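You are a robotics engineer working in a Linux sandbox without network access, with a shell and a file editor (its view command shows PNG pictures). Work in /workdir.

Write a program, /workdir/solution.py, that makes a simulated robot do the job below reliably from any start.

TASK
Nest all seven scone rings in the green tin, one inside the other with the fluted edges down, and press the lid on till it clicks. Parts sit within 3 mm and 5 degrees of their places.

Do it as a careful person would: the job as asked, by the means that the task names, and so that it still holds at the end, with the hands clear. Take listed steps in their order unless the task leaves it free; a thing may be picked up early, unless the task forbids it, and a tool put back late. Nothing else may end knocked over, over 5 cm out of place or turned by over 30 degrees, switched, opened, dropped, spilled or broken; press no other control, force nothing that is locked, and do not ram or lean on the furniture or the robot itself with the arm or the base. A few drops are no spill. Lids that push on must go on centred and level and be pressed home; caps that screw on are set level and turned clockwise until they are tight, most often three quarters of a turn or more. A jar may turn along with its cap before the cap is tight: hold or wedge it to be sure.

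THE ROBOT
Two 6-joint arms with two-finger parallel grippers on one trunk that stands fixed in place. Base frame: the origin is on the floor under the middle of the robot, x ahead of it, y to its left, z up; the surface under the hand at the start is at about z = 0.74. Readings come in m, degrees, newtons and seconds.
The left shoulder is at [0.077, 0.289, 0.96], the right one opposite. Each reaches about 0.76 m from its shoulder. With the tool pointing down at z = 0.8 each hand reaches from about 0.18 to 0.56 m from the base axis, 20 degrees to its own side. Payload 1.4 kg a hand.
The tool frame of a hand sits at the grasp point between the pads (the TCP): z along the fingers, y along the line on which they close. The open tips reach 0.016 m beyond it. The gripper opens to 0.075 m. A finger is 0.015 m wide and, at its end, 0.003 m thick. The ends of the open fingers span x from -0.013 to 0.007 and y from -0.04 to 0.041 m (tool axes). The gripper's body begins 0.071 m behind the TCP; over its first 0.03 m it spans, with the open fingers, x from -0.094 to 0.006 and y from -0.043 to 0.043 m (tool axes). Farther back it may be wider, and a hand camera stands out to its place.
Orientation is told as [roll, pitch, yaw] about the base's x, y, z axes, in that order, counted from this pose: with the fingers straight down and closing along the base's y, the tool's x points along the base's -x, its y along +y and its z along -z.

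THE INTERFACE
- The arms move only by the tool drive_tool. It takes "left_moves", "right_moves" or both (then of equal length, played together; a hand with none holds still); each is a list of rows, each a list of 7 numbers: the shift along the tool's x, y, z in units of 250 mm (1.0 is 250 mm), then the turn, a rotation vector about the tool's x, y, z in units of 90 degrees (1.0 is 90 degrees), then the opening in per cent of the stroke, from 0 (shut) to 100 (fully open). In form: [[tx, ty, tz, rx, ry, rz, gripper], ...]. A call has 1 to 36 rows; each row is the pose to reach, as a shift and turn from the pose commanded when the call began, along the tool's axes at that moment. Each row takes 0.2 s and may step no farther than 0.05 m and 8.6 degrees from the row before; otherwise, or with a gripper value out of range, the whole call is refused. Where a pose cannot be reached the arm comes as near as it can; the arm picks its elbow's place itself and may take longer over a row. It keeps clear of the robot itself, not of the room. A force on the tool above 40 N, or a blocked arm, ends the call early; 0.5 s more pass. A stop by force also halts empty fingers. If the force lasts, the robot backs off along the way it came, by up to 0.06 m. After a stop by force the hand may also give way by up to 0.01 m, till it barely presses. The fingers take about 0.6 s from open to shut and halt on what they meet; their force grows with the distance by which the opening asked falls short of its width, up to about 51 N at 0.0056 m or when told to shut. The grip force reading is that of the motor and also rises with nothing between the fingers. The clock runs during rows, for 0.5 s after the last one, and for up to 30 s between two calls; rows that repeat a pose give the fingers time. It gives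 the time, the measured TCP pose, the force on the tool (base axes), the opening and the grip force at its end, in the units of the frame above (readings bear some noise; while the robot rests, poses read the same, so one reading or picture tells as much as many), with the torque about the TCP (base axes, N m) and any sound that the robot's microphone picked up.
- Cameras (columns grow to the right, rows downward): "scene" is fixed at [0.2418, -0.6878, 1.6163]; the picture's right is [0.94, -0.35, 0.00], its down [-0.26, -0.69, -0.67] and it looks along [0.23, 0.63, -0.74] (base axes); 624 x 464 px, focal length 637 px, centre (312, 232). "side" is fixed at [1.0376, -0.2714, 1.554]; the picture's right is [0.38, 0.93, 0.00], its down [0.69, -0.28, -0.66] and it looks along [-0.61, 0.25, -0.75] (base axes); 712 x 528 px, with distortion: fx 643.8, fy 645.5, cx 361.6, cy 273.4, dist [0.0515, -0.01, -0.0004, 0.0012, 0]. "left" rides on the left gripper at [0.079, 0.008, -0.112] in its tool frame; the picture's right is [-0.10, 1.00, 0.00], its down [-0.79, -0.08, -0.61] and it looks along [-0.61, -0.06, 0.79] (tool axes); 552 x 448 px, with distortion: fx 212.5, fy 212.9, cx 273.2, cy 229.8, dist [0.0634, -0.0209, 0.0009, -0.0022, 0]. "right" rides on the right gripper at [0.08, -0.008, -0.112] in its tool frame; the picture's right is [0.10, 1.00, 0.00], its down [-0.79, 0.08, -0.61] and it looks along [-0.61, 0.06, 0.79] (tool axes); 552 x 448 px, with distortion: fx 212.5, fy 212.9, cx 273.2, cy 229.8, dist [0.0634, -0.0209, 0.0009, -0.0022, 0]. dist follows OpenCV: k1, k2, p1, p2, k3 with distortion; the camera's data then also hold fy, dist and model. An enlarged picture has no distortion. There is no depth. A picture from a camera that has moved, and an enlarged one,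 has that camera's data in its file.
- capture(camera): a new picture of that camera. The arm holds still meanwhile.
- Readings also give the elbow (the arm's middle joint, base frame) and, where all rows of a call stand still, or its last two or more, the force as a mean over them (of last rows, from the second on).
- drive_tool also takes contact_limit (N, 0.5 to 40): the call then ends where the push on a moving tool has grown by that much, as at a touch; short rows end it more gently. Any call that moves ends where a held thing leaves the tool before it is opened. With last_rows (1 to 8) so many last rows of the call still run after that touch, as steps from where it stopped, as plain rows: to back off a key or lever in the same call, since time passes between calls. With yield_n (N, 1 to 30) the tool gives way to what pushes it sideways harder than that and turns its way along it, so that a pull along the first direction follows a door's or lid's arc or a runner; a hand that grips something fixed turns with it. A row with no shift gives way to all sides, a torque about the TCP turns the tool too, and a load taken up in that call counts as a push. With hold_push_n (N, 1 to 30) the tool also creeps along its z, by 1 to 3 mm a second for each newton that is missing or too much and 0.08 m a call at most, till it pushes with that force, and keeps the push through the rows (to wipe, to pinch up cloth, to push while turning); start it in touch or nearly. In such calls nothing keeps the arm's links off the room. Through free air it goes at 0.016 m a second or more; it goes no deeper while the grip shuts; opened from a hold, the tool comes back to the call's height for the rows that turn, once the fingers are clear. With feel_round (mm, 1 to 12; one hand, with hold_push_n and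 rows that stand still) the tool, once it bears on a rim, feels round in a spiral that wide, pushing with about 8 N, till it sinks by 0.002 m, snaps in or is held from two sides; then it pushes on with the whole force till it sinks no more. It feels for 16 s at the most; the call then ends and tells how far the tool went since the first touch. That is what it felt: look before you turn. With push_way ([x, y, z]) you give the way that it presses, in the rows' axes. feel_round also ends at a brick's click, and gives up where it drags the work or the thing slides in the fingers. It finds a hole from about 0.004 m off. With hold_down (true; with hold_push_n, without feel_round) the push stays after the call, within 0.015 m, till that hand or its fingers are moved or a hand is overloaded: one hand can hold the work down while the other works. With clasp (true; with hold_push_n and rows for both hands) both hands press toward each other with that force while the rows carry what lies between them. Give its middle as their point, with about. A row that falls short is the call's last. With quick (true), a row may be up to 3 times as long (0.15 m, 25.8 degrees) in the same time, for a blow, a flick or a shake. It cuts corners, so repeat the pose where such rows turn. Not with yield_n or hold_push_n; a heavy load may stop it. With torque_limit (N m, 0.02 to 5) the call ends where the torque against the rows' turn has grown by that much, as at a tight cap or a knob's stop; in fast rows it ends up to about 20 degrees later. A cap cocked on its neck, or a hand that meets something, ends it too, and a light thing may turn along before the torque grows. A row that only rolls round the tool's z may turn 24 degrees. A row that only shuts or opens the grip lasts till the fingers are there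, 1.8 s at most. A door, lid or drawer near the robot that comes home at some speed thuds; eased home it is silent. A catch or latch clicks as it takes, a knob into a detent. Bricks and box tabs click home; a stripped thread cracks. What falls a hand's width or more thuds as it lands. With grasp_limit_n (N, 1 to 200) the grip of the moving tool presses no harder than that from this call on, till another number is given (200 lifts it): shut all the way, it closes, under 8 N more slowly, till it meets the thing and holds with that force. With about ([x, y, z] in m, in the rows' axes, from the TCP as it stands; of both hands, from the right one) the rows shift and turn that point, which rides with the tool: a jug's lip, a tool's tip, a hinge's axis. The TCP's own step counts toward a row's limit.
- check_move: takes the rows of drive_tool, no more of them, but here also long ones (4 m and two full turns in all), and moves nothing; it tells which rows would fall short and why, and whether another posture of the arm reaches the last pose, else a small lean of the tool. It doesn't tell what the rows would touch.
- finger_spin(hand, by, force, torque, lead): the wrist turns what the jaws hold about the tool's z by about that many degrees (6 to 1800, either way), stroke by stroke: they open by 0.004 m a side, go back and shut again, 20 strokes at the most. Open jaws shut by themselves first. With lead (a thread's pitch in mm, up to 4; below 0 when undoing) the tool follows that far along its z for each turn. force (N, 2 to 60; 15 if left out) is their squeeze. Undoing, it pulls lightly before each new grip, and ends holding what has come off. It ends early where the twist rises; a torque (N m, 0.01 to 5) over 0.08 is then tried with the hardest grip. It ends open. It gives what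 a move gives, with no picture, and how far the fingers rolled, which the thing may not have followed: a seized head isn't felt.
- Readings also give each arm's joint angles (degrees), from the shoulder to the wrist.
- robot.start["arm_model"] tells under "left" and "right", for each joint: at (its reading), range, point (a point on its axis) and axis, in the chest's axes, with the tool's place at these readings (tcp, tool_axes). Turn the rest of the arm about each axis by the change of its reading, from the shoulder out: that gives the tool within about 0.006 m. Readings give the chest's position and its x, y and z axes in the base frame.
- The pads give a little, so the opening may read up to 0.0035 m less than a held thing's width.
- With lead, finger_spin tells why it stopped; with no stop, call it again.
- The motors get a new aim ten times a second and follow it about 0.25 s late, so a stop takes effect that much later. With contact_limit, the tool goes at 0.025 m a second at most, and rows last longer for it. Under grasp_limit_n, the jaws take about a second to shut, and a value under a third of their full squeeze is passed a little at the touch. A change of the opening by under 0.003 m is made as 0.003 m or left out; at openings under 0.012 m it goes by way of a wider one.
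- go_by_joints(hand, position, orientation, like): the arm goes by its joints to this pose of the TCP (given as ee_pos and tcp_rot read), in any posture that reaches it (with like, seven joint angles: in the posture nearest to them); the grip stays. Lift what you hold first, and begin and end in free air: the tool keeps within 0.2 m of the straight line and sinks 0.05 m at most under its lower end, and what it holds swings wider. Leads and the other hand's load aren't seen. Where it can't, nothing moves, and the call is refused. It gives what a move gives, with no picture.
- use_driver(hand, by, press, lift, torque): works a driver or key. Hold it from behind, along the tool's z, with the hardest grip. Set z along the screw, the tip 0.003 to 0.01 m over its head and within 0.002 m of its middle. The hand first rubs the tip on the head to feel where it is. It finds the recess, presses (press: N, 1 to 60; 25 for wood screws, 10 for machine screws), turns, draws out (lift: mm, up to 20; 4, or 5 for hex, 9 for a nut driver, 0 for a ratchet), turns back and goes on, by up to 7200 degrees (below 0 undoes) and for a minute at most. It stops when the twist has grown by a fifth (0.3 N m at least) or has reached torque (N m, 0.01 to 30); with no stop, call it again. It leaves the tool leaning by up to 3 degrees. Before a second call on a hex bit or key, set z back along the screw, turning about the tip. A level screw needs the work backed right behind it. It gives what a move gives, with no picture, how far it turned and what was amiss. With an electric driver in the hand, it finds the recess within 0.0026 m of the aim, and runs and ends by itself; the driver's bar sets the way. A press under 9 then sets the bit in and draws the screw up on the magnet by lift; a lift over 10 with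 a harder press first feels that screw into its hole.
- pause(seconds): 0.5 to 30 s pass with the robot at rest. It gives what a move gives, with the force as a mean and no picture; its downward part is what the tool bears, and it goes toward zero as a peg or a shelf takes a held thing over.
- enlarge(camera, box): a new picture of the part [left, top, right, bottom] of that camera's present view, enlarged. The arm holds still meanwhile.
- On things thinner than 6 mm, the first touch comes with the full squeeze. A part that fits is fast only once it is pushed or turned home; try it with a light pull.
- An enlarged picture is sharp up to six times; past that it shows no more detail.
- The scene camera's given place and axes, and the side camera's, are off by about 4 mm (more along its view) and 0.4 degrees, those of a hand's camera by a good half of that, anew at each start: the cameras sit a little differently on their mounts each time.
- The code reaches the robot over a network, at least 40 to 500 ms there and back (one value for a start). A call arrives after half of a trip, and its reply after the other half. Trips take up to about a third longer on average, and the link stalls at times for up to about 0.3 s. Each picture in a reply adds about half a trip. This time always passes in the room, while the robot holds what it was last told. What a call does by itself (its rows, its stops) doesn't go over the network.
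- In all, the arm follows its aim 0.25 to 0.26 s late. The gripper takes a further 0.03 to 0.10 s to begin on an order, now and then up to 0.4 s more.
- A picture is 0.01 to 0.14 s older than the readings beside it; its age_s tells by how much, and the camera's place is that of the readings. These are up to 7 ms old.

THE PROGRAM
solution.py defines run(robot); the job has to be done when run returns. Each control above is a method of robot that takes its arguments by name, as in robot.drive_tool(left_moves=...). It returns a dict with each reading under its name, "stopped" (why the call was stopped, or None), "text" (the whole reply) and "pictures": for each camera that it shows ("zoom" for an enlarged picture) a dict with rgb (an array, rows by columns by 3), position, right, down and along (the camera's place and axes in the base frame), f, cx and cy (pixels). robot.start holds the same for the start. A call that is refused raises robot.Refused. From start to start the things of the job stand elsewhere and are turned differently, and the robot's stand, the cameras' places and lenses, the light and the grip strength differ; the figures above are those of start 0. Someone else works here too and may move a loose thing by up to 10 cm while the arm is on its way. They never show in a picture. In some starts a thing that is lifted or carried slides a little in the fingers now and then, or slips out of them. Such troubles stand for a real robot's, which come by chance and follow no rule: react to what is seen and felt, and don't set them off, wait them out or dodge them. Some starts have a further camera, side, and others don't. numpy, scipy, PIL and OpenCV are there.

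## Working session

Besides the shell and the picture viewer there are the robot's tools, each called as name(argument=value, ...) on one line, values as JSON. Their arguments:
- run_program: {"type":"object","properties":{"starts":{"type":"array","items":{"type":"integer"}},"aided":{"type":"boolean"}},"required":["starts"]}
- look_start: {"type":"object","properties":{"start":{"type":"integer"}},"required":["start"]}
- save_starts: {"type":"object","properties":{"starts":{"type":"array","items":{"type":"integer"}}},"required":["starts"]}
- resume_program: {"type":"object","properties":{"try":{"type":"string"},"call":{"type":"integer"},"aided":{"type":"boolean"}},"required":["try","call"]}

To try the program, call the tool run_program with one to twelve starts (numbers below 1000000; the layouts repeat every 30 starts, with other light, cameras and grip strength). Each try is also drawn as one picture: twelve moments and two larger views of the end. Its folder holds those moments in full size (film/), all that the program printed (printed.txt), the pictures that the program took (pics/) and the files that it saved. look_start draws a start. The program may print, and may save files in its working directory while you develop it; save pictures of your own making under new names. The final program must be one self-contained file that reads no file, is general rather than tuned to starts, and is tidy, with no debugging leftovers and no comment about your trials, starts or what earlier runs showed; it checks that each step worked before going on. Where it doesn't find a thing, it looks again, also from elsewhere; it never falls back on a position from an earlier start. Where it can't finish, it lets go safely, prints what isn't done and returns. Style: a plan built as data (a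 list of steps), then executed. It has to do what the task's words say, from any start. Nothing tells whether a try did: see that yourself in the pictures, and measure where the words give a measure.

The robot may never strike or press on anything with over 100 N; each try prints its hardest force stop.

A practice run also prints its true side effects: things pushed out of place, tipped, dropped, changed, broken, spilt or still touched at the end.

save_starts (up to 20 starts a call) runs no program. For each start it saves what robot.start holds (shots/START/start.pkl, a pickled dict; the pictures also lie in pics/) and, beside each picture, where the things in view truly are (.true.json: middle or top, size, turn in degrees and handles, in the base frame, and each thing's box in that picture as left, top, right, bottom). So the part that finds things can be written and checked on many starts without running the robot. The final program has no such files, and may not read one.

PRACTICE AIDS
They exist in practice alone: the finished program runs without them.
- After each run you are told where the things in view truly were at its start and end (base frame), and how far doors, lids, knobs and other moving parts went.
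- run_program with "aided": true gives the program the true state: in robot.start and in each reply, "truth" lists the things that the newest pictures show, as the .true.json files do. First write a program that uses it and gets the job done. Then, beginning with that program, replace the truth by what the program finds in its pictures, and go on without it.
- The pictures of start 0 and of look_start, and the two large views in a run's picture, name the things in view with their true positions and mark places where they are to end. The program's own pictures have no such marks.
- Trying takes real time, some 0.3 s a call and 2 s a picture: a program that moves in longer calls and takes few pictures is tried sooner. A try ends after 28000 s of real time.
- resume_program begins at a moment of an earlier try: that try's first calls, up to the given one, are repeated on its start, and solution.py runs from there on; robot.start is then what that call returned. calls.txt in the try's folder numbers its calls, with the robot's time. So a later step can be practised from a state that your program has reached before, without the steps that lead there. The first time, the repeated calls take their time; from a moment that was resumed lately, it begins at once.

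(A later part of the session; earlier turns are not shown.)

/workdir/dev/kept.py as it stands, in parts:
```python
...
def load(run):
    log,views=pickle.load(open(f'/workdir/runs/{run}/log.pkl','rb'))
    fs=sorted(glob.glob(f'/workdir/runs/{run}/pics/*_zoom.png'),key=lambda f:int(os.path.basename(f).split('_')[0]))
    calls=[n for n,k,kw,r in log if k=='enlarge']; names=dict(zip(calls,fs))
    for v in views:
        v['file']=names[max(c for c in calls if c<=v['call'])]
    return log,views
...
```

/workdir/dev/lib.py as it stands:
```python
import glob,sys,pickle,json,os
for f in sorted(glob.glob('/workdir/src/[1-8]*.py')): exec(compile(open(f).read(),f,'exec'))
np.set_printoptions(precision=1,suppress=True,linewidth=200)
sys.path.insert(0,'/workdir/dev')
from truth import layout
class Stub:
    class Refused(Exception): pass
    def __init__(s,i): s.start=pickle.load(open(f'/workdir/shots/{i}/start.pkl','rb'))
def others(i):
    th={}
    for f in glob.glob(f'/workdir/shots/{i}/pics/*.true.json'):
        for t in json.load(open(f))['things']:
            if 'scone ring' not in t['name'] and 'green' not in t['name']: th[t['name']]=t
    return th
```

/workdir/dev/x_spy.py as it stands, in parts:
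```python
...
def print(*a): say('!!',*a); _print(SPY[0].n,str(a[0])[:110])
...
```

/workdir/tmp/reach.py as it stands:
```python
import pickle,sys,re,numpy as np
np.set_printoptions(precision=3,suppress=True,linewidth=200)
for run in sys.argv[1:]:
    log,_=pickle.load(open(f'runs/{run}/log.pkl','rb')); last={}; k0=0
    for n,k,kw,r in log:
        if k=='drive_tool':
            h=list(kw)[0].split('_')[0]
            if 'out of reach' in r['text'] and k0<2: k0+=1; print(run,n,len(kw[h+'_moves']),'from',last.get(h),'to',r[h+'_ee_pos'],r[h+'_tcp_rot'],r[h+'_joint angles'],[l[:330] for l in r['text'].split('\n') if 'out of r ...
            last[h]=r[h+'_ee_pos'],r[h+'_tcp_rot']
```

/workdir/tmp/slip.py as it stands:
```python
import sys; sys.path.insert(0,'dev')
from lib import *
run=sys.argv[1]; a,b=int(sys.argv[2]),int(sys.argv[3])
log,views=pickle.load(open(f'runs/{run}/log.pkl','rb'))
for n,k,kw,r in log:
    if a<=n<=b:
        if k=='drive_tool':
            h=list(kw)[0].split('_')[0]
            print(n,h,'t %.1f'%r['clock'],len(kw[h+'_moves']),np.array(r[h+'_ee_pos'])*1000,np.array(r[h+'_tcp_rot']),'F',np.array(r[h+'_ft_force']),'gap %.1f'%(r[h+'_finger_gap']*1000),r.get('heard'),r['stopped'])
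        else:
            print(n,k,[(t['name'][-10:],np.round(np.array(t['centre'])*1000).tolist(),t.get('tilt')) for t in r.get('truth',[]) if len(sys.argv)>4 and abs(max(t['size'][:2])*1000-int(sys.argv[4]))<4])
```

run_program(starts=[72,94,68,80,65,76,107,78,81,82,83,84], aided=true)

```text
start 72: the program ran to its end; ended at 468 s after 365 calls; force stops 0; side effects: none; picture: runs/026_start72/film.png
truly, at the start (base frame, m): green ring tin middle [0.432, 0.346, 0.76], turned 36.0 degrees; fluted scone ring middle [0.489, 0.055, 0.756], turned -13.0 degrees; fluted scone ring middle [0.203, 0.425, 0.756], turned 168.0 degrees; fluted scone ring middle [0.576, 0.045, 0.756], turned 70.0 degrees; fluted scone ring middle [0.239, 0.239, 0.756], turned -166.0 degrees; fluted scone ring middle [0.486, 0.219, 0.756], turned -28.0 degrees; fluted scone ring middle [0.342, 0.168, 0.756], turned -146.0 degrees; fluted scone ring middle [0.664, 0.153, 0.756], turned -167.0 degrees; green tin lid middle [0.316, 0.49, 0.757], turned -107.0 degrees; leaflet middle [0.63, 0.452, 0.873], turned -43.0 degrees
truly, at the end (base frame, m): green ring tin middle [0.426, 0.364, 0.76], turned 33.0 degrees; fluted scone ring middle [0.489, 0.055, 0.756], turned -13.0 degrees; fluted scone ring middle [0.203, 0.425, 0.756], turned 168.0 degrees; fluted scone ring middle [0.425, 0.363, 0.76], turned 106.0 degrees; fluted scone ring middle [0.425, 0.364, 0.76], turned -99.0 degrees; fluted scone ring middle [0.425, 0.364, 0.76], turned -6.0 degrees; fluted scone ring middle [0.425, 0.364, 0.76], turned -114.0 degrees; fluted scone ring middle [0.427, 0.364, 0.76], turned -146.0 degrees; green tin lid middle [0.316, 0.49, 0.757], turned -107.0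 degrees; leaflet middle [0.63, 0.452, 0.873], turned -43.0 degrees
339 Could not nest the 40 mm ring: the left arm stopped short (out of reach).
344 Could not nest the 40 mm ring: the left arm stopped short (out of reach).
349 Could not nest the 40 mm ring: the left arm stopped short (out of reach).
354 Could not nest the 40 mm ring: the left arm stopped short (out of reach).
359 Could not nest the 40 mm ring: the left arm stopped short (out of reach).
364 Could not nest the 40 mm ring: the left arm stopped short (out of reach).
365 Not done: nest the 40 mm ring; centre the 40 mm ring; nest the 30 mm ring; centre the 30 mm ring; press the li

start 94: the program ran to its end; ended at 864 s after 1058 calls; force stops 0; side effects: none; picture: runs/026_start94/film.png
truly, at the start (base frame, m): green ring tin middle [0.73, 0.188, 0.76], turned -153.0 degrees; fluted scone ring middle [0.318, 0.161, 0.756], turned 145.0 degrees; fluted scone ring middle [0.505, 0.45, 0.756], turned 55.0 degrees; fluted scone ring middle [0.564, 0.232, 0.756], turned 49.0 degrees; fluted scone ring middle [0.231, 0.33, 0.756], turned 50.0 degrees; fluted scone ring middle [0.381, 0.278, 0.756], turned 132.0 degrees; fluted scone ring middle [0.388, 0.463, 0.756], turned -151.0 degrees; fluted scone ring middle [0.553, 0.056, 0.756], turned -114.0 degrees; green tin lid middle [0.294, 0.557, 0.757], turned -148.0 degrees; leaflet middle [0.684, 0.495, 0.873], turned -45.0 degrees
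truly, at the end (base frame, m): green ring tin middle [0.588, 0.271, 0.76], turned 159.0 degrees; fluted scone ring middle [0.318, 0.161, 0.756], turned 145.0 degrees; fluted scone ring middle [0.505, 0.45, 0.756], turned 55.0 degrees; fluted scone ring middle [0.481, 0.267, 0.756], turned 58.0 degrees; fluted scone ring middle [0.231, 0.33, 0.756], turned 50.0 degrees; fluted scone ring middle [0.381, 0.278, 0.756], turned 132.0 degrees; fluted scone ring middle [0.388, 0.463, 0.756], turned -151.0 degrees; fluted scone ring middle [0.553, 0.056, 0.756], turned -114.0 degrees; green tin lid middle [0.294, 0.557, 0.757], turned -148.0 degrees
98 Could not stand the tin within easy reach: the left arm stopped short (stopped in row 5 (left hand): the held 
187 Could not stand the tin within easy reach: the tin is nowhere to be seen.
274 Could not stand the tin within easy reach: the tin is nowhere to be seen.
361 Could not stand the tin within easy reach: the tin is nowhere to be seen.
448 Could not stand the tin within easy reach: the tin is nowhere to be seen.
535 Could not stand the tin within easy reach: the tin is nowhere to be seen.
622 Could not nest the 90 mm ring: the tin is nowhere to be seen.
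709 Could not nest the 90 mm ring: the tin is nowhere to be seen.
796 Could not nest the 90 mm ring: the tin is nowhere to be seen.
883 Could not nest the 90 mm ring: the tin is nowhere to be seen.
970 Could not nest the 90 mm ring: the tin is nowhere to be seen.
1057 Could not nest the 90 mm ring: the tin is nowhere to be seen.
1058 Not done: stand the tin within easy reach; nest the 90 mm ring; centre the 90 mm ring; nest the 80 mm ring; ce

start 68: the program ran to its end; ended at 938 s after 893 calls; force stops 0; side effects: none; picture: runs/026_start68/film.png
truly, at the start (base frame, m): green ring tin middle [0.592, 0.326, 0.76], turned -145.0 degrees; fluted scone ring middle [0.387, 0.265, 0.756], turned -157.0 degrees; fluted scone ring middle [0.469, 0.463, 0.756], turned 75.0 degrees; fluted scone ring middle [0.538, 0.12, 0.756], turned 99.0 degrees; fluted scone ring middle [0.274, 0.268, 0.756], turned -150.0 degrees; fluted scone ring middle [0.621, 0.196, 0.756], turned 50.0 degrees; fluted scone ring middle [0.396, 0.582, 0.756], turned 155.0 degrees; fluted scone ring middle [0.752, 0.112, 0.756], turned 45.0 degrees; green tin lid middle [0.292, 0.468, 0.757], turned 161.0 degrees
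truly, at the end (base frame, m): green ring tin middle [0.495, 0.296, 0.76], turned -149.0 degrees; fluted scone ring middle [0.492, 0.296, 0.76], turned -135.0 degrees; fluted scone ring middle [0.494, 0.295, 0.76], turned 54.0 degrees; fluted scone ring middle [0.495, 0.295, 0.76], turned 114.0 degrees; fluted scone ring middle [0.494, 0.296, 0.76], turned -143.0 degrees; fluted scone ring middle [0.494, 0.296, 0.76], turned 54.0 degrees; fluted scone ring middle [0.494, 0.296, 0.76], turned 111.0 degrees; fluted scone ring middle [0.494, 0.296, 0.76], turned 57.0 degrees; green tin lid middle [0.495, 0.296, 0.788], turned 127.0 degrees
73 Could not stand the tin within easy reach: the tin is no longer where it was.
180 Could not nest the 90 mm ring: something is in the left hand's way.
786 Could not centre the 30 mm ring: the 30 mm ring stays 3.7 mm off the middle.
893 All seven rings are nested in the tin and the lid has clicked on.

start 80: the program ran to its end; ended at 753 s after 536 calls; force stops 0; side effects: none; picture: runs/026_start80/film.png
truly, at the start (base frame, m): green ring tin middle [0.293, 0.062, 0.76], turned -110.0 degrees; fluted scone ring middle [0.617, 0.048, 0.756], turned -111.0 degrees; fluted scone ring middle [0.425, 0.203, 0.756], turned -5.0 degrees; fluted scone ring middle [0.439, 0.049, 0.756], turned -127.0 degrees; fluted scone ring middle [0.326, 0.196, 0.756], turned -52.0 degrees; fluted scone ring middle [0.499, -0.051, 0.756], turned 148.0 degrees; fluted scone ring middle [0.571, 0.138, 0.756], turned 170.0 degrees; fluted scone ring middle [0.471, -0.174, 0.756], turned -87.0 degrees; green tin lid middle [0.662, 0.273, 0.757], turned 159.0 degrees; spare oven door middle [0.497, -0.573, 0.78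], turned -90.0 degrees; black pivot nut middle [0.421, -0.682, 0.797], turned -90.0 degrees; brass keeper nut middle [0.389, -0.732, 0.8], turned -90.0 degrees; latch keeper middle [0.421, -0.732, 0.784], turned -90.0 degrees; brass keeper nut middle [0.453, -0.732, 0.8], turned -90.0 degrees; new latch middle [0.421, -0.738, 0.799], turned -90.0 degrees
truly, at the end (base frame, m): green ring tin middle [0.291, 0.064, 0.76], turned -110.0 degrees; fluted scone ring middle [0.291, 0.065, 0.76], turned -128.0 degrees; fluted scone ring middle [0.291, 0.064, 0.76], turned -36.0 degrees; fluted scone ring middle [0.29, 0.065, 0.76], turned -140.0 degrees; fluted scone ring middle [0.29, 0.065, 0.76], turned -77.0 degrees; fluted scone ring middle [0.29, 0.064, 0.76], turned 176.0 degrees; fluted scone ring middle [0.291, 0.065, 0.76], turned 144.0 degrees; fluted scone ring middle [0.292, 0.065, 0.76], turned -45.0 degrees; green tin lid middle [0.291, 0.064, 0.788], turned 115.0 degrees; black pivot nut middle [0.421, -0.682, 0.797], turned -90.0 degrees; spare oven door middle [0.497, -0.573, 0.78], turned -90.0 degrees; brass keeper nut middle [0.389, -0.732, 0.8], turned -90.0 degrees; latch keeper middle [0.421, -0.732, 0.784], turned -90.0 degrees; brass keeper nut middle [0.453, -0.732, 0.8], turned -90.0 degrees; new latch middle [0.421, -0.738, 0.799], turned -90.0 degrees
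536 All seven rings are nested in the tin and the lid has clicked on.

start 65: the program ran to its end; ended at 719 s after 552 calls; force stops 0; side effects: none; picture: runs/026_start65/film.png
truly, at the start (base frame, m): green ring tin middle [0.461, -0.045, 0.76], turned -4.0 degrees; fluted scone ring middle [0.334, -0.206, 0.756], turned -8.0 degrees; fluted scone ring middle [0.467, 0.059, 0.756], turned -141.0 degrees; fluted scone ring middle [0.52, -0.345, 0.756], turned -19.0 degrees; fluted scone ring middle [0.295, -0.086, 0.756], turned -49.0 degrees; fluted scone ring middle [0.603, -0.01, 0.756], turned 36.0 degrees; fluted scone ring middle [0.407, 0.245, 0.756], turned 158.0 degrees; fluted scone ring middle [0.512, -0.24, 0.756], turned 14.0 degrees; green tin lid middle [0.593, 0.292, 0.757], turned -175.0 degrees; spare oven door middle [0.497, -0.623, 0.78], turned -90.0 degrees; black pivot nut middle [0.421, -0.732, 0.797], turned -90.0 degrees; brass keeper nut middle [0.389, -0.782, 0.8], turned -90.0 degrees; latch keeper middle [0.421, -0.782, 0.784], turned -90.0 degrees; brass keeper nut middle [0.453, -0.782, 0.8], turned -90.0 degrees; new latch middle [0.421, -0.787, 0.799], turned -90.0 degrees
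truly, at the end (base frame, m): green ring tin middle [0.356, 0.026, 0.76], turned 12.0 degrees; fluted scone ring middle [0.355, 0.026, 0.76], turned 22.0 degrees; fluted scone ring middle [0.356, 0.025, 0.76], turned -153.0 degrees; fluted scone ring middle [0.356, 0.025, 0.76], turned 34.0 degrees; fluted scone ring middle [0.356, 0.026, 0.76], turned -32.0 degrees; fluted scone ring middle [0.356, 0.026, 0.76], turned 60.0 degrees; fluted scone ring middle [0.355, 0.027, 0.76], turned 123.0 degrees; fluted scone ring middle [0.356, 0.026, 0.76], turned 58.0 degrees; green tin lid middle [0.356, 0.026, 0.788], turned 144.0 degrees; spare oven door middle [0.497, -0.623, 0.78], turned -90.0 degrees; black pivot nut middle [0.421, -0.732, 0.797], turned -90.0 degrees; brass keeper nut middle [0.389, -0.782, 0.8], turned -90.0 degrees
552 All seven rings are nested in the tin and the lid has clicked on.

start 76: the program ran to its end; ended at 691 s after 553 calls; force stops 0; side effects: none; picture: runs/026_start76/film.png
truly, at the start (base frame, m): green ring tin middle [0.509, -0.146, 0.76], turned 2.0 degrees; fluted scone ring middle [0.397, 0.048, 0.756], turned 56.0 degrees; fluted scone ring middle [0.509, 0.026, 0.756], turned 78.0 degrees; fluted scone ring middle [0.342, -0.134, 0.756], turned -174.0 degrees; fluted scone ring middle [0.329, 0.035, 0.756], turned 180.0 degrees; fluted scone ring middle [0.639, -0.134, 0.756], turned -77.0 degrees; fluted scone ring middle [0.639, -0.023, 0.756], turned -5.0 degrees; fluted scone ring middle [0.578, -0.35, 0.756], turned 3.0 degrees; green tin lid middle [0.563, 0.244, 0.757], turned 43.0 degrees
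truly, at the end (base frame, m): green ring tin middle [0.48, -0.153, 0.76], turned 3.0 degrees; fluted scone ring middle [0.48, -0.154, 0.76], turned 31.0 degrees; fluted scone ring middle [0.481, -0.154, 0.76], turned 62.0 degrees; fluted scone ring middle [0.481, -0.153, 0.76], turned 175.0 degrees; fluted scone ring middle [0.48, -0.154, 0.76], turned 148.0 degrees; fluted scone ring middle [0.48, -0.154, 0.76], turned -69.0 degrees; fluted scone ring middle [0.48, -0.153, 0.76], turned -4.0 degrees; fluted scone ring middle [0.481, -0.153, 0.76], turned 29.0 degrees; green tin lid middle [0.48, -0.153, 0.788], turned -6.0 degrees; spare oven door middle [0.497, -0.623, 0.78], turned -90.0 degrees; black pivot nut middle [0.421, -0.732, 0.797], turned -90.0 degrees; brass keeper nut middle [0.389, -0.782, 0.8], turned -90.0 degrees
553 All seven rings are nested in the tin and the lid has clicked on.

start 107: the program ran to its end; ended at 884 s after 701 calls; force stops 0; side effects: none; picture: runs/026_start107/film.png
truly, at the start (base frame, m): green ring tin middle [0.597, -0.14, 0.76], turned 167.0 degrees; fluted scone ring middle [0.391, -0.008, 0.756], turned 103.0 degrees; fluted scone ring middle [0.414, 0.064, 0.756], turned -82.0 degrees; fluted scone ring middle [0.457, -0.185, 0.756], turned -170.0 degrees; fluted scone ring middle [0.398, 0.154, 0.756], turned -174.0 degrees; fluted scone ring middle [0.39, -0.092, 0.756], turned -124.0 degrees; fluted scone ring middle [0.583, 0.082, 0.756], turned 45.0 degrees; fluted scone ring middle [0.524, -0.345, 0.756], turned -163.0 degrees; green tin lid middle [0.583, 0.291, 0.757], turned 13.0 degrees
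truly, at the end (base frame, m): green ring tin middle [0.487, -0.1, 0.76], turned 172.0 degrees; fluted scone ring middle [0.487, -0.1, 0.76], turned 90.0 degrees; fluted scone ring middle [0.487, -0.101, 0.76], turned -102.0 degrees; fluted scone ring middle [0.487, -0.101, 0.76], turned -161.0 degrees; fluted scone ring middle [0.487, -0.1, 0.76], turned 159.0 degrees; fluted scone ring middle [0.487, -0.1, 0.76], turned -129.0 degrees; fluted scone ring middle [0.487, -0.1, 0.76], turned 19.0 degrees; fluted scone ring middle [0.487, -0.1, 0.76], turned -131.0 degrees; green tin lid middle [0.487, -0.1, 0.788], turned -38.0 degrees; spare oven door middle [0.497, -0.623, 0.78], turned -90.0 degrees; black pivot nut middle [0.421, -0.732, 0.797], turned -90.0 degrees; brass keeper nut middle [0.389, -0.782, 0.8], turned -90.0 degrees
71 Could not stand the tin within easy reach: the tin is no longer where it was.
454 Could not nest the 40 mm ring: the right hand does not settle where it should.
701 All seven rings are nested in the tin and the lid has clicked on.

start 78: the program ran to its end; ended at 610 s after 602 calls; force stops 0; side effects: none; picture: runs/026_start78/film.png
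truly, at the start (base frame, m): green ring tin middle [0.459, -0.091, 0.76], turned 112.0 degrees; fluted scone ring middle [0.283, 0.062, 0.756], turned -70.0 degrees; fluted scone ring middle [0.324, -0.021, 0.756], turned -42.0 degrees; fluted scone ring middle [0.635, -0.272, 0.756], turned 31.0 degrees; fluted scone ring middle [0.495, 0.072, 0.756], turned -120.0 degrees; fluted scone ring middle [0.627, -0.093, 0.756], turned -38.0 degrees; fluted scone ring middle [0.599, 0.07, 0.756], turned -177.0 degrees; fluted scone ring middle [0.347, -0.263, 0.756], turned -127.0 degrees; green tin lid middle [0.427, 0.225, 0.757], turned 15.0 degrees; black pivot nut middle [0.421, -0.732, 0.797], turned -90.0 degrees; spare oven door middle [0.497, -0.623, 0.78], turned -90.0 degrees; brass keeper nut middle [0.389, -0.782, 0.8], turned -90.0 degrees; latch keeper middle [0.421, -0.782, 0.784], turned -90.0 degrees; brass keeper nut middle [0.453, -0.782, 0.8], turned -90.0 degrees; new latch middle [0.421, -0.788, 0.799], turned -90.0 degrees
truly, at the end (base frame, m): green ring tin middle [0.457, -0.093, 0.76], turned 112.0 degrees; fluted scone ring middle [0.456, -0.093, 0.76], turned -95.0 degrees; fluted scone ring middle [0.456, -0.094, 0.76], turned -60.0 degrees; fluted scone ring middle [0.457, -0.093, 0.76], turned 56.0 degrees; fluted scone ring middle [0.457, -0.093, 0.76], turned -140.0 degrees; fluted scone ring middle [0.456, -0.093, 0.76], turned -27.0 degrees; fluted scone ring middle [0.455, -0.093, 0.76], turned 149.0 degrees; fluted scone ring middle [0.456, -0.092, 0.76], turned -105.0 degrees; green tin lid middle [0.457, -0.093, 0.788], turned -25.0 degrees; spare oven door middle [0.497, -0.623, 0.78], turned -90.0 degrees; brass keeper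 nut middle [0.389, -0.782, 0.8], turned -90.0 degrees
602 All seven rings are nested in the tin and the lid has clicked on.

start 81: the program ran to its end; ended at 691 s after 539 calls; force stops 0; side effects: none; picture: runs/026_start81/film.png
truly, at the start (base frame, m): green ring tin middle [0.519, 0.114, 0.76], turned 53.0 degrees; fluted scone ring middle [0.529, 0.348, 0.756], turned 60.0 degrees; fluted scone ring middle [0.31, 0.405, 0.756], turned 102.0 degrees; fluted scone ring middle [0.619, 0.297, 0.756], turned 6.0 degrees; fluted scone ring middle [0.421, 0.436, 0.756], turned -115.0 degrees; fluted scone ring middle [0.659, 0.033, 0.756], turned -155.0 degrees; fluted scone ring middle [0.447, 0.255, 0.756], turned 78.0 degrees; fluted scone ring middle [0.712, 0.181, 0.756], turned -38.0 degrees; green tin lid middle [0.369, 0.57, 0.757], turned -179.0 degrees
truly, at the end (base frame, m): green ring tin middle [0.48, 0.138, 0.76], turned 52.0 degrees; fluted scone ring middle [0.481, 0.138, 0.76], turned 33.0 degrees; fluted scone ring middle [0.481, 0.138, 0.76], turned 56.0 degrees; fluted scone ring middle [0.48, 0.138, 0.76], turned -27.0 degrees; fluted scone ring middle [0.48, 0.138, 0.76], turned -158.0 degrees; fluted scone ring middle [0.48, 0.139, 0.76], turned -157.0 degrees; fluted scone ring middle [0.48, 0.139, 0.76], turned 61.0 degrees; fluted scone ring middle [0.479, 0.138, 0.76], turned -56.0 degrees; green tin lid middle [0.48, 0.138, 0.788], turned 118.0 degrees
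327 Could not nest the 50 mm ring: the 50 mm ring is no longer where it was.
539 All seven rings are nested in the tin and the lid has clicked on.

start 82: the program ran to its end; ended at 746 s after 597 calls; force stops 0; side effects: none; picture: runs/026_start82/film.png
truly, at the start (base frame, m): green ring tin middle [0.509, 0.192, 0.76], turned -112.0 degrees; fluted scone ring middle [0.413, -0.061, 0.756], turned -34.0 degrees; fluted scone ring middle [0.327, -0.179, 0.756], turned 146.0 degrees; fluted scone ring middle [0.482, -0.137, 0.756], turned 84.0 degrees; fluted scone ring middle [0.296, -0.027, 0.756], turned 159.0 degrees; fluted scone ring middle [0.514, 0.003, 0.756], turned 63.0 degrees; fluted scone ring middle [0.312, 0.21, 0.756], turned 165.0 degrees; fluted scone ring middle [0.562, -0.246, 0.756], turned -2.0 degrees; green tin lid middle [0.5, 0.391, 0.757], turned -66.0 degrees; black pivot nut middle [0.421, -0.632, 0.797], turned -90.0 degrees; spare oven door middle [0.497, -0.523, 0.78], turned -90.0 degrees; brass keeper nut middle [0.389, -0.682, 0.8], turned -90.0 degrees; latch keeper middle [0.421, -0.682, 0.784], turned -90.0 degrees; brass keeper nut middle [0.453, -0.682, 0.8], turned -90.0 degrees; new latch middle [0.421, -0.688, 0.799], turned -90.0 degrees
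truly, at the end (base frame, m): green ring tin middle [0.494, 0.192, 0.76], turned -115.0 degrees; fluted scone ring middle [0.493, 0.192, 0.76], turned -4.0 degrees; fluted scone ring middle [0.493, 0.191, 0.76], turned -167.0 degrees; fluted scone ring middle [0.494, 0.191, 0.76], turned 121.0 degrees; fluted scone ring middle [0.494, 0.191, 0.76], turned -160.0 degrees; fluted scone ring middle [0.495, 0.191, 0.76], turned 81.0 degrees; fluted scone ring middle [0.495, 0.192, 0.76], turned 168.0 degrees; fluted scone ring middle [0.495, 0.191, 0.76], turned 64.0 degrees; green tin lid middle [0.494, 0.192, 0.788], turned -92.0 degrees; black pivot nut middle [0.421, -0.632, 0.797], turned -90.0 degrees; spare oven door middle [0.497, -0.523, 0.78], turned -90.0 degrees; brass keeper nut middle [0.389, -0.682, 0.8], turned -90.0 degrees; latch keeper middle [0.421, -0.682, 0.784], turned -90.0 degrees; brass keeper nut middle [0.453, -0.682, 0.8], turned -90.0 degrees; new latch middle [0.421, -0.688, 0.799], turned -90.0 degrees
531 Could not press the lid on: the left hand does not settle where it should.
597 All seven rings are nested in the tin and the lid has clicked on.

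start 83: the program ran to its end; ended at 741 s after 558 calls; force stops 0; side effects: none; picture: runs/026_start83/film.png
truly, at the start (base frame, m): green ring tin middle [0.582, -0.127, 0.76], turned 63.0 degrees; fluted scone ring middle [0.383, -0.134, 0.756], turned -156.0 degrees; fluted scone ring middle [0.47, -0.093, 0.756], turned -92.0 degrees; fluted scone ring middle [0.415, -0.234, 0.756], turned -31.0 degrees; fluted scone ring middle [0.366, 0.161, 0.756], turned 23.0 degrees; fluted scone ring middle [0.332, 0.0, 0.756], turned -15.0 degrees; fluted scone ring middle [0.474, 0.039, 0.756], turned -110.0 degrees; fluted scone ring middle [0.586, -0.267, 0.756], turned -171.0 degrees; green tin lid middle [0.569, 0.247, 0.757], turned 9.0 degrees
truly, at the end (base frame, m): green ring tin middle [0.495, -0.195, 0.76], turned 60.0 degrees; fluted scone ring middle [0.495, -0.196, 0.76], turned -166.0 degrees; fluted scone ring middle [0.494, -0.196, 0.76], turned -106.0 degrees; fluted scone ring middle [0.495, -0.196, 0.76], turned -27.0 degrees; fluted scone ring middle [0.495, -0.195, 0.76], turned -20.0 degrees; fluted scone ring middle [0.495, -0.194, 0.76], turned -48.0 degrees; fluted scone ring middle [0.496, -0.195, 0.76], turned -133.0 degrees; fluted scone ring middle [0.496, -0.195, 0.76], turned -158.0 degrees; green tin lid middle [0.495, -0.195, 0.788], turned -48.0 degrees; spare oven door middle [0.497, -0.623, 0.78], turned -90.0 degrees; brass keeper nut middle [0.389, -0.782, 0.8], turned -90.0 degrees
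558 All seven rings are nested in the tin and the lid has clicked on.

start 84: the program ran to its end; ended at 1009 s after 1022 calls; force stops 0; side effects: none; picture: runs/026_start84/film.png
truly, at the start (base frame, m): green ring tin middle [0.484, 0.195, 0.76], turned 90.0 degrees; fluted scone ring middle [0.464, 0.006, 0.756], turned 34.0 degrees; fluted scone ring middle [0.645, 0.099, 0.756], turned -155.0 degrees; fluted scone ring middle [0.705, -0.249, 0.756], turned 7.0 degrees; fluted scone ring middle [0.445, 0.33, 0.756], turned -23.0 degrees; fluted scone ring middle [0.475, -0.212, 0.756], turned 111.0 degrees; fluted scone ring middle [0.35, 0.067, 0.756], turned 123.0 degrees; fluted scone ring middle [0.588, -0.164, 0.756], turned -174.0 degrees; green tin lid middle [0.649, 0.27, 0.757], turned 28.0 degrees; black pivot nut middle [0.471, -0.632, 0.797], turned -90.0 degrees; spare oven door middle [0.547, -0.523, 0.78], turned -90.0 degrees; brass keeper nut middle [0.439, -0.682, 0.8], turned -90.0 degrees; latch keeper middle [0.471, -0.682, 0.784], turned -90.0 degrees; brass keeper nut middle [0.503, -0.682, 0.8], turned -90.0 degrees; new latch middle [0.471, -0.688, 0.799], turned -90.0 degrees
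truly, at the end (base frame, m): green ring tin middle [0.484, 0.196, 0.76], turned 90.0 degrees; fluted scone ring middle [0.464, 0.006, 0.756], turned 34.0 degrees; fluted scone ring middle [0.645, 0.099, 0.756], turned -155.0 degrees; fluted scone ring middle [0.657, -0.249, 0.765], turned 99.0 degrees; fluted scone ring middle [0.485, 0.196, 0.76], turned -41.0 degrees; fluted scone ring middle [0.484, 0.197, 0.76], turned 167.0 degrees; fluted scone ring middle [0.485, 0.196, 0.76], turned 148.0 degrees; fluted scone ring middle [0.485, 0.197, 0.76], turned -120.0 degrees; green tin lid middle [0.649, 0.27, 0.757], turned 28.0 degrees; black pivot nut middle [0.471, -0.632, 0.797], turned -90.0 degrees; spare oven door middle [0.547, -0.523, 0.78], turned -90.0 degrees; new latch middle [0.471, -0.688, 0.799], turned -90.0 degrees
450 Could not nest the 50 mm ring: the 50 mm ring is nowhere to be seen.
565 Could not nest the 50 mm ring: the 50 mm ring is nowhere to be seen.
680 Could not nest the 50 mm ring: the 50 mm ring is nowhere to be seen.
791 Could not nest the 50 mm ring: the 50 mm ring is nowhere to be seen.
906 Could not nest the 50 mm ring: the 50 mm ring is nowhere to be seen.
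1021 Could not nest the 50 mm ring: the 50 mm ring is nowhere to be seen.
1022 Not done: nest the 50 mm ring; centre the 50 mm ring; nest the 40 mm ring; centre the 40 mm ring; nest the 30
```

```bash
cd /workdir; python tmp/reach.py 026_start72; python - <<'E'
import pickle,numpy as np
log,_=pickle.load(open('runs/026_start72/log.pkl','rb')); last=None
for n,k,kw,r in log:
    for t in r.get('truth',[]):
        if t['name']=='green ring tin':
            c=np.array(t['centre'])
            if last is not None and np.abs(c-last).max()>.0015: print(n,c,end='; ')
            last=c
E
echo; awk '$1>=60&&$1<=125' runs/026_start94/trace.txt | grep -v "learn" | cut -c1-130; python tmp/slip.py 026_start94 96 100
```

```text
026_start72 339 13 from ([0.4214, 0.3606, 0.8246], [0.7, -10.8, 7.5]) to [0.2016, 0.418, 0.8495] [2.3, -10.5, 76.2] [-40.5, -10.9, 0.0, 144.3, 39.4, 98.0, 35.4] ["left hand out of reach, approached as far as the arm can: row 11 (row 11: the arm would meet the robot's body; short by 0.008 m and 3.0 degrees)"]
026_start72 344 8 from ([0.233, 0.4605, 0.927], [0.6, 3.4, 40.5]) to [0.2042, 0.4239, 0.8685] [3.2, -7.0, 69.3] [-41.5, -8.4, 0.0, 137.7, 46.0, 96.1, 27.8] ["left hand out of reach, approached as far as the arm can: row 5 (row 5: the arm would meet the robot's body; short by 0.005 m and 2.0 degrees)"]
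105 [0.427 0.364 0.76 ]; 
 62   sight glance 30 sup 0.72 d [-3.2  0.2  2.3] z 2.3 tilt [ 2.6 -0.3] vs true [-9.1 -3.9]
 64   sight glance 90 sup 0.66 d [-3.   1.  -2.9] z -2.9 tilt [ 1.3 -0. ] vs true [-6.  -0.5]
 66   sight glance 60 sup 0.62 d [ 3.4 -6.5  5.6] z 5.6 tilt [ 1.  -0.4] vs true [-4.7 -1.6]
 68   sight glance 70 sup 0.62 d [ 1.8 -2.3  1.8] z 1.8 tilt [0.3 0.2] vs true [-3.5 -0.3]
 68 calibrated right [-0.   0.9  1.3]
 71   sight follow tin sup 0.59 d [-1.6 -0.9  1.3] z 1.3 tilt [-1.   0.1] vs true [-4.3  2.5]
 73   sight follow tin sup 0.61 d [-0.8  0.8 -0.9] z 0.4 tilt [-1.  0.] vs true [-5.1  3.3]
 75   sight follow tin sup 0.61 d [-0.3  0.5 -0.1] z 0.2 tilt [-1.1 -0. ] vs true [-5.4  3.7]
 83   sight glance tin sup 0.56 d [30.5 -6.1 -0. ] z -0.0 tilt [-1.   0.3] vs true [-2.1 -0.1]
 83 pulled tin [679.6 197.9]
 85   sight follow tin sup 0.59 d [-1.2  6.3 -1.9] z -1.9 tilt [-1.3 -0.3] vs true [-3.6  6.2]
 87   sight follow tin sup 0.61 d [-1.8 -0.5  0. ] z -1.9 tilt [-1.3 -0.4] vs true [-5.4  5.7]
 89   sight follow tin sup 0.60 d [-1.  -1.4 -0.2] z -2.1 tilt [-1.3 -0.3] vs true [-6.4  4.4]
 91   sight follow tin sup 0.59 d [-0.7  0.3 -0.1] z -2.1 tilt [-1.4 -0.5] vs true [-7.1  4.7]
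 93   sight follow tin sup 0.59 d [-0.3 -1.5 -0.2] z -2.3 tilt [-1.3 -0.6] vs true [-7.4  3.2]
 96 picked tin left lean 38 gap 3.7 grip_height 25.4 tilt [1. 0.]
 98 !! Could not stand the tin within easy reach: the left arm stopped short (stopped in row 5 (left hand): the held thing left th
102   sight glance tin sup 0.04 d [-15.7  -2.1  -3.5] z -3.5 tilt [-0.4  0.3] vs true [ 70.9 -71.9]
96 enlarge []
97 left t 139.5 4 [675.7 250.2 845.9] [  0.6 -37.8 -11.1] F [13.1 -1.1 -0.6] gap 3.7 None None
98 left t 141.6 8 [539.9 225.5 850.7] [  1.1 -39.1 -16.4] F [-1.2  0.   0. ] gap 0.0 None stopped in row 5 (left hand): the held thing left the tool; the commanded pose is now the measured one
99 left t 142.9 2 [540.  225.7 850.8] [  1.1 -39.1 -16.4] F [ 0.7  0.  -0.2] gap 9.9 None None
100 left t 144.9 7 [538.9 225.3 886.4] [  1.1 -39.  -16.5] F [ 6.2 -1.  -0.6] gap 9.9 None None
```

View /workdir/runs/026_start94/film.png

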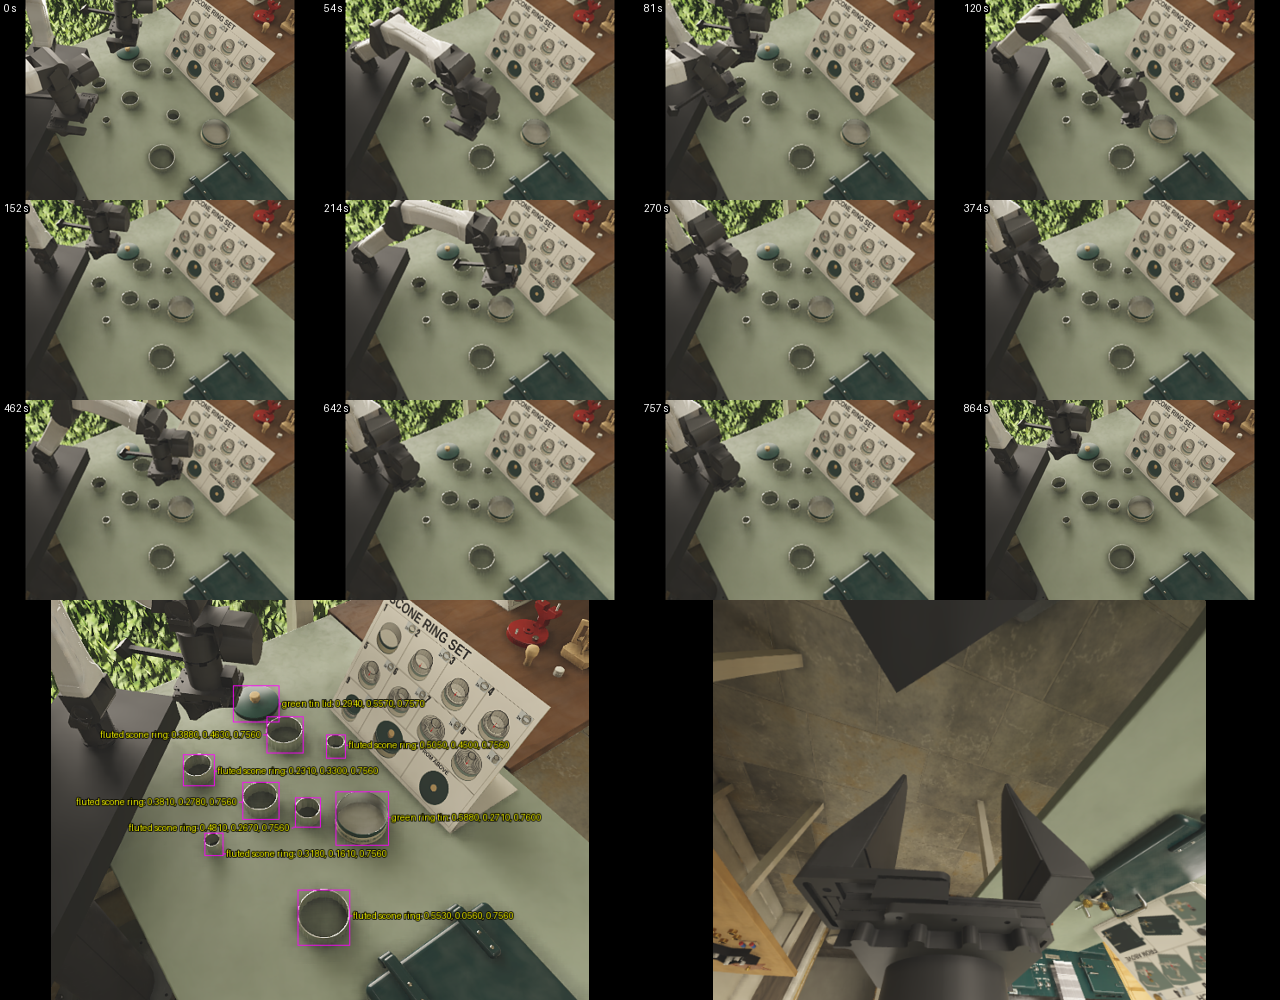

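```bash
cd /workdir && awk '$1>=56&&$1<=106' runs/026_start72/trace.txt | grep -v "learn" | grep "tin\|picked\|put\|pull" | cut -c1-130 | head -12; python tmp/slip.py 026_start72 66 104 | grep -v enlarge | cut -c1-110 | awk 'NR%1==0' | head -30; echo; awk '$1>=315&&$1<=345' runs/026_start84/trace.txt | grep -v "learn" | cut -c1-130 | tail -12; python tmp/slip.py 026_start84 326 345 50| cut -c1-120
```

```text
 82 picked 90 left lean 38 gap 1.8 grip_height 19.4 tilt [1.1 0.6]
 88 put down 90 [550. 140.]
104 picked 90 left lean 12 gap 1.3 grip_height 23.4 tilt [1.3 0.3]
106 post right True [282.5  87.4 931.7] tin [432.3 346.8]
67 right t 98.9 10 [473.4 -25.9 937.3] [ -4.8 -19.   52.5] F [-3.6 -2.3 -1.5] gap 74.9 None None
69 right t 103.3 16 [ 233.1 -396.6  963. ] [  1.2   0.4 -31.6] F [ 0.1 -0.8  0.3] gap 74.9 None None
70 left t 107.0 14 [668.9 203.3 824. ] [  2.2 -35.9 -15.7] F [-0.2  0.1  2. ] gap 16.1 None None
72 left t 109.4 5 [672.9 193.2 803.7] [  1.8 -34.9 -16.4] F [16.8 -2.8 -1.4] gap 16.1 None None
74 left t 111.5 4 [673.5 193.8 789.2] [  1.8 -35.1 -16.3] F [-16.6   2.7   2.2] gap 16.1 None None
76 left t 113.8 4 [673.4 195.4 772. ] [  2.1 -35.2 -16.3] F [-0.8  0.   0.4] gap 16.1 None None
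78 left t 115.7 3 [673.8 195.  770.2] [  1.8 -35.4 -16.2] F [-2.  -0.1  0.8] gap 16.1 None None
80 left t 117.6 2 [673.8 195.  770.3] [  1.8 -35.4 -16.2] F [ 0.2  0.5 -0.5] gap 1.8 None None
81 left t 120.3 10 [672.1 195.7 821.5] [  1.7 -34.6 -16.2] F [-0.7  0.4 -2.4] gap 1.8 None None
83 left t 122.8 6 [544.6 188.9 820.1] [  2.3 -33.2 -20.5] F [-4.6  1.2 -2.8] gap 1.8 None None
84 left t 124.9 7 [552.5 185.9 781.7] [  3. -35. -21.] F [-2.9  0.8  0.3] gap 1.8 None None
85 left t 126.5 4 [553.5 185.9 768.9] [  3.  -35.3 -21. ] F [-1.4  1.3  2.2] gap 1.8 None None
86 left t 128.2 4 [558.5 184.8 768.8] [  3.1 -36.6 -21.1] F [-3.7  0.8  3.6] gap 1.8 None None
87 left t 129.6 2 [556.6 185.4 762. ] [  3. -36. -21.] F [-1.6  0.9  1.3] gap 11.7 None None
88 left t 131.7 7 [556.2 186.3 794.3] [  3.  -35.8 -20.9] F [-0.2  0.  -1.3] gap 11.7 None None
89 left t 133.3 4 [555.1 186.5 836.7] [  2.9 -35.4 -20.9] F [-1.6  0.1 -0.7] gap 11.7 None None
90 left t 135.5 6 [555.9 186.  829.7] [  0.6 -10.1 -20.1] F [15.1 -2.7  1.5] gap 15.6 None None
92 left t 137.8 5 [559.4 186.1 810.5] [  0.8  -9.8 -20.1] F [2.  0.2 0.9] gap 15.6 None None
94 left t 140.1 5 [558.4 186.6 791.7] [  0.7  -9.2 -20. ] F [-2.2  0.4  0.2] gap 15.6 None None
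96 left t 142.1 4 [559.4 186.2 784.1] [  0.7  -9.6 -20. ] F [-0.2  0.1  0.6] gap 15.6 None None
98 left t 143.9 3 [560.  186.6 782.2] [  0.7  -9.9 -20. ] F [ 3.5 -0.7  0.7] gap 15.6 None None
100 left t 145.8 3 [558.7 186.6 778.8] [  0.5  -9.  -19.9] F [0.  0.7 0.8] gap 15.6 None None
102 left t 147.7 2 [558.4 186.7 777.7] [  0.6  -9.2 -20. ] F [-1.7  0.4 -1.5] gap 1.3 None None
103 left t 150.4 10 [556.6 187.4 828.5] [  0.5  -8.  -20. ] F [ 3.5 -1.7 -1.5] gap 1.3 None None

320   nudged 60 True 90:[0.1 1.6]/[1. 1.] 80:[0.3 0.4]/[1. 0.] 70:[-0.7  1.2]/[0. 1.] 60:[-0.9  0.5]/[0. 0.]
322   sight view_tin tin sup 0.48 d [-0.1 -1.5 -0.6] z -0.6 tilt [0.1 0.1] vs true [-2.9 -0.9]
322   tin sup 0.46 90(0.78) 80(0.77) 70(0.77) 60(0.63)
322   nudged 60 True 90:[0.1 1.6]/[1. 1.] 80:[0.3 0.4]/[1. 0.] 70:[-0.7  1.3]/[0. 1.] 60:[1.1 0.3]/[1. 0.]
325   sight view_tin tin sup 0.46 d [0.7 0.  0.1] z 0.1 tilt [0.1 0.1] vs true [-2.1  0.7]
325   tin sup 0.45 90(0.78) 80(0.77) 70(0.78) 60(0.61)
325   nudged 60 True 90:[0.1 1.7]/[1. 1.] 80:[0.3 0.4]/[1. 0.] 70:[-0.7  1.3]/[0. 1.] 60:[0.3 0.5]/[1. 0.]
325 NUDGED 60 [0.3 0.5] [1. 0.]
329   sight follow 50 sup 0.67 d [0.2 2.5 1.5] z 1.5 tilt [-0.2  0.1] vs true [-0.4  3.1]
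331   sight follow 50 sup 0.67 d [-0.9  0.1  1.1] z 1.5 tilt [-0.2  0. ] vs true [-0.9  3.6]
333   sight follow 50 sup 0.67 d [-0.2 -1.3  1.1] z 1.4 tilt [-0.2  0.1] vs true [-0.6  2.7]
340   sight glance 50 sup 0.21 d [-17.1  -0.  -10.9] z -10.9 tilt [3.2 1.2] vs true [-15.7  -0.7]
326 left t 350.0 3 [486.5 194.2 846. ] [ -1.2 -12.5 -11.6] F [ 0.1 -1.1 -1.2] gap 0.0 None None
327 left t 352.4 9 [263.7 296.5 963.5] [-0.7 -0.9  1.8] F [ 4.4 -2.   1.5] gap 0.0 None None
328 right t 357.5 21 [ 696.2 -254.5  825.6] [-36.5  -1.7  93.9] F [ 2.6 -1.3  0.6] gap 0.0 None None
329 enlarge [('scone ring', [705.0, -249.0, 756.0], 0)]
330 right t 359.4 5 [ 695.5 -249.5  806.6] [-36.1  -1.5  94.3] F [-1.  -0.7  0.9] gap 0.0 None None
331 enlarge [('scone ring', [705.0, -249.0, 756.0], 0)]
332 right t 361.1 4 [ 694.6 -250.9  793.3] [-35.8  -1.6  94.1] F [-1.1 -0.2  0.7] gap 0.0 None None
333 enlarge [('scone ring', [705.0, -249.0, 756.0], 0)]
334 right t 363.0 5 [ 695.6 -250.8  775.1] [-36.2  -1.6  94.1] F [-2.6 -0.3  0.1] gap 0.0 None None
335 right t 365.3 8 [ 677.3 -250.2  777.1] [-37.   -1.6  94.4] F [4.2 0.9 0.2] gap 0.0 None None
336 right t 367.5 8 [ 650.3 -253.9  770.4] [-36.1  -1.6  94.5] F [ 3.4  0.4 -2.3] gap 0.0 None None
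337 right t 369.7 8 [ 650.6 -253.   806.8] [-35.6  -1.5  94.5] F [ 1.6 -0.4 -1.2] gap 0.0 None None
338 right t 370.9 3 [ 648.7 -252.2  845.3] [-35.3  -1.5  94.6] F [ 4.3  0.8 -1.7] gap 0.0 None None
339 right t 374.8 16 [ 562.  -259.6  937.2] [  1.6 -17.3   3.8] F [7.1 0.3 1.7] gap 74.4 None None
340 enlarge [('scone ring', [657.0, -249.0, 765.0], 90)]
341 right t 376.3 3 [ 558.8 -260.   927. ] [  1.7 -16.3   3.6] F [16.1  2.2  3.8] gap 0.0 None None
342 enlarge [('scone ring', [657.0, -249.0, 765.0], 90)]
343 enlarge [('scone ring', [657.0, -249.0, 765.0], 90)]
344 enlarge [('scone ring', [657.0, -249.0, 765.0], 90)]
345 enlarge [('scone ring', [657.0, -249.0, 765.0], 90)]
```

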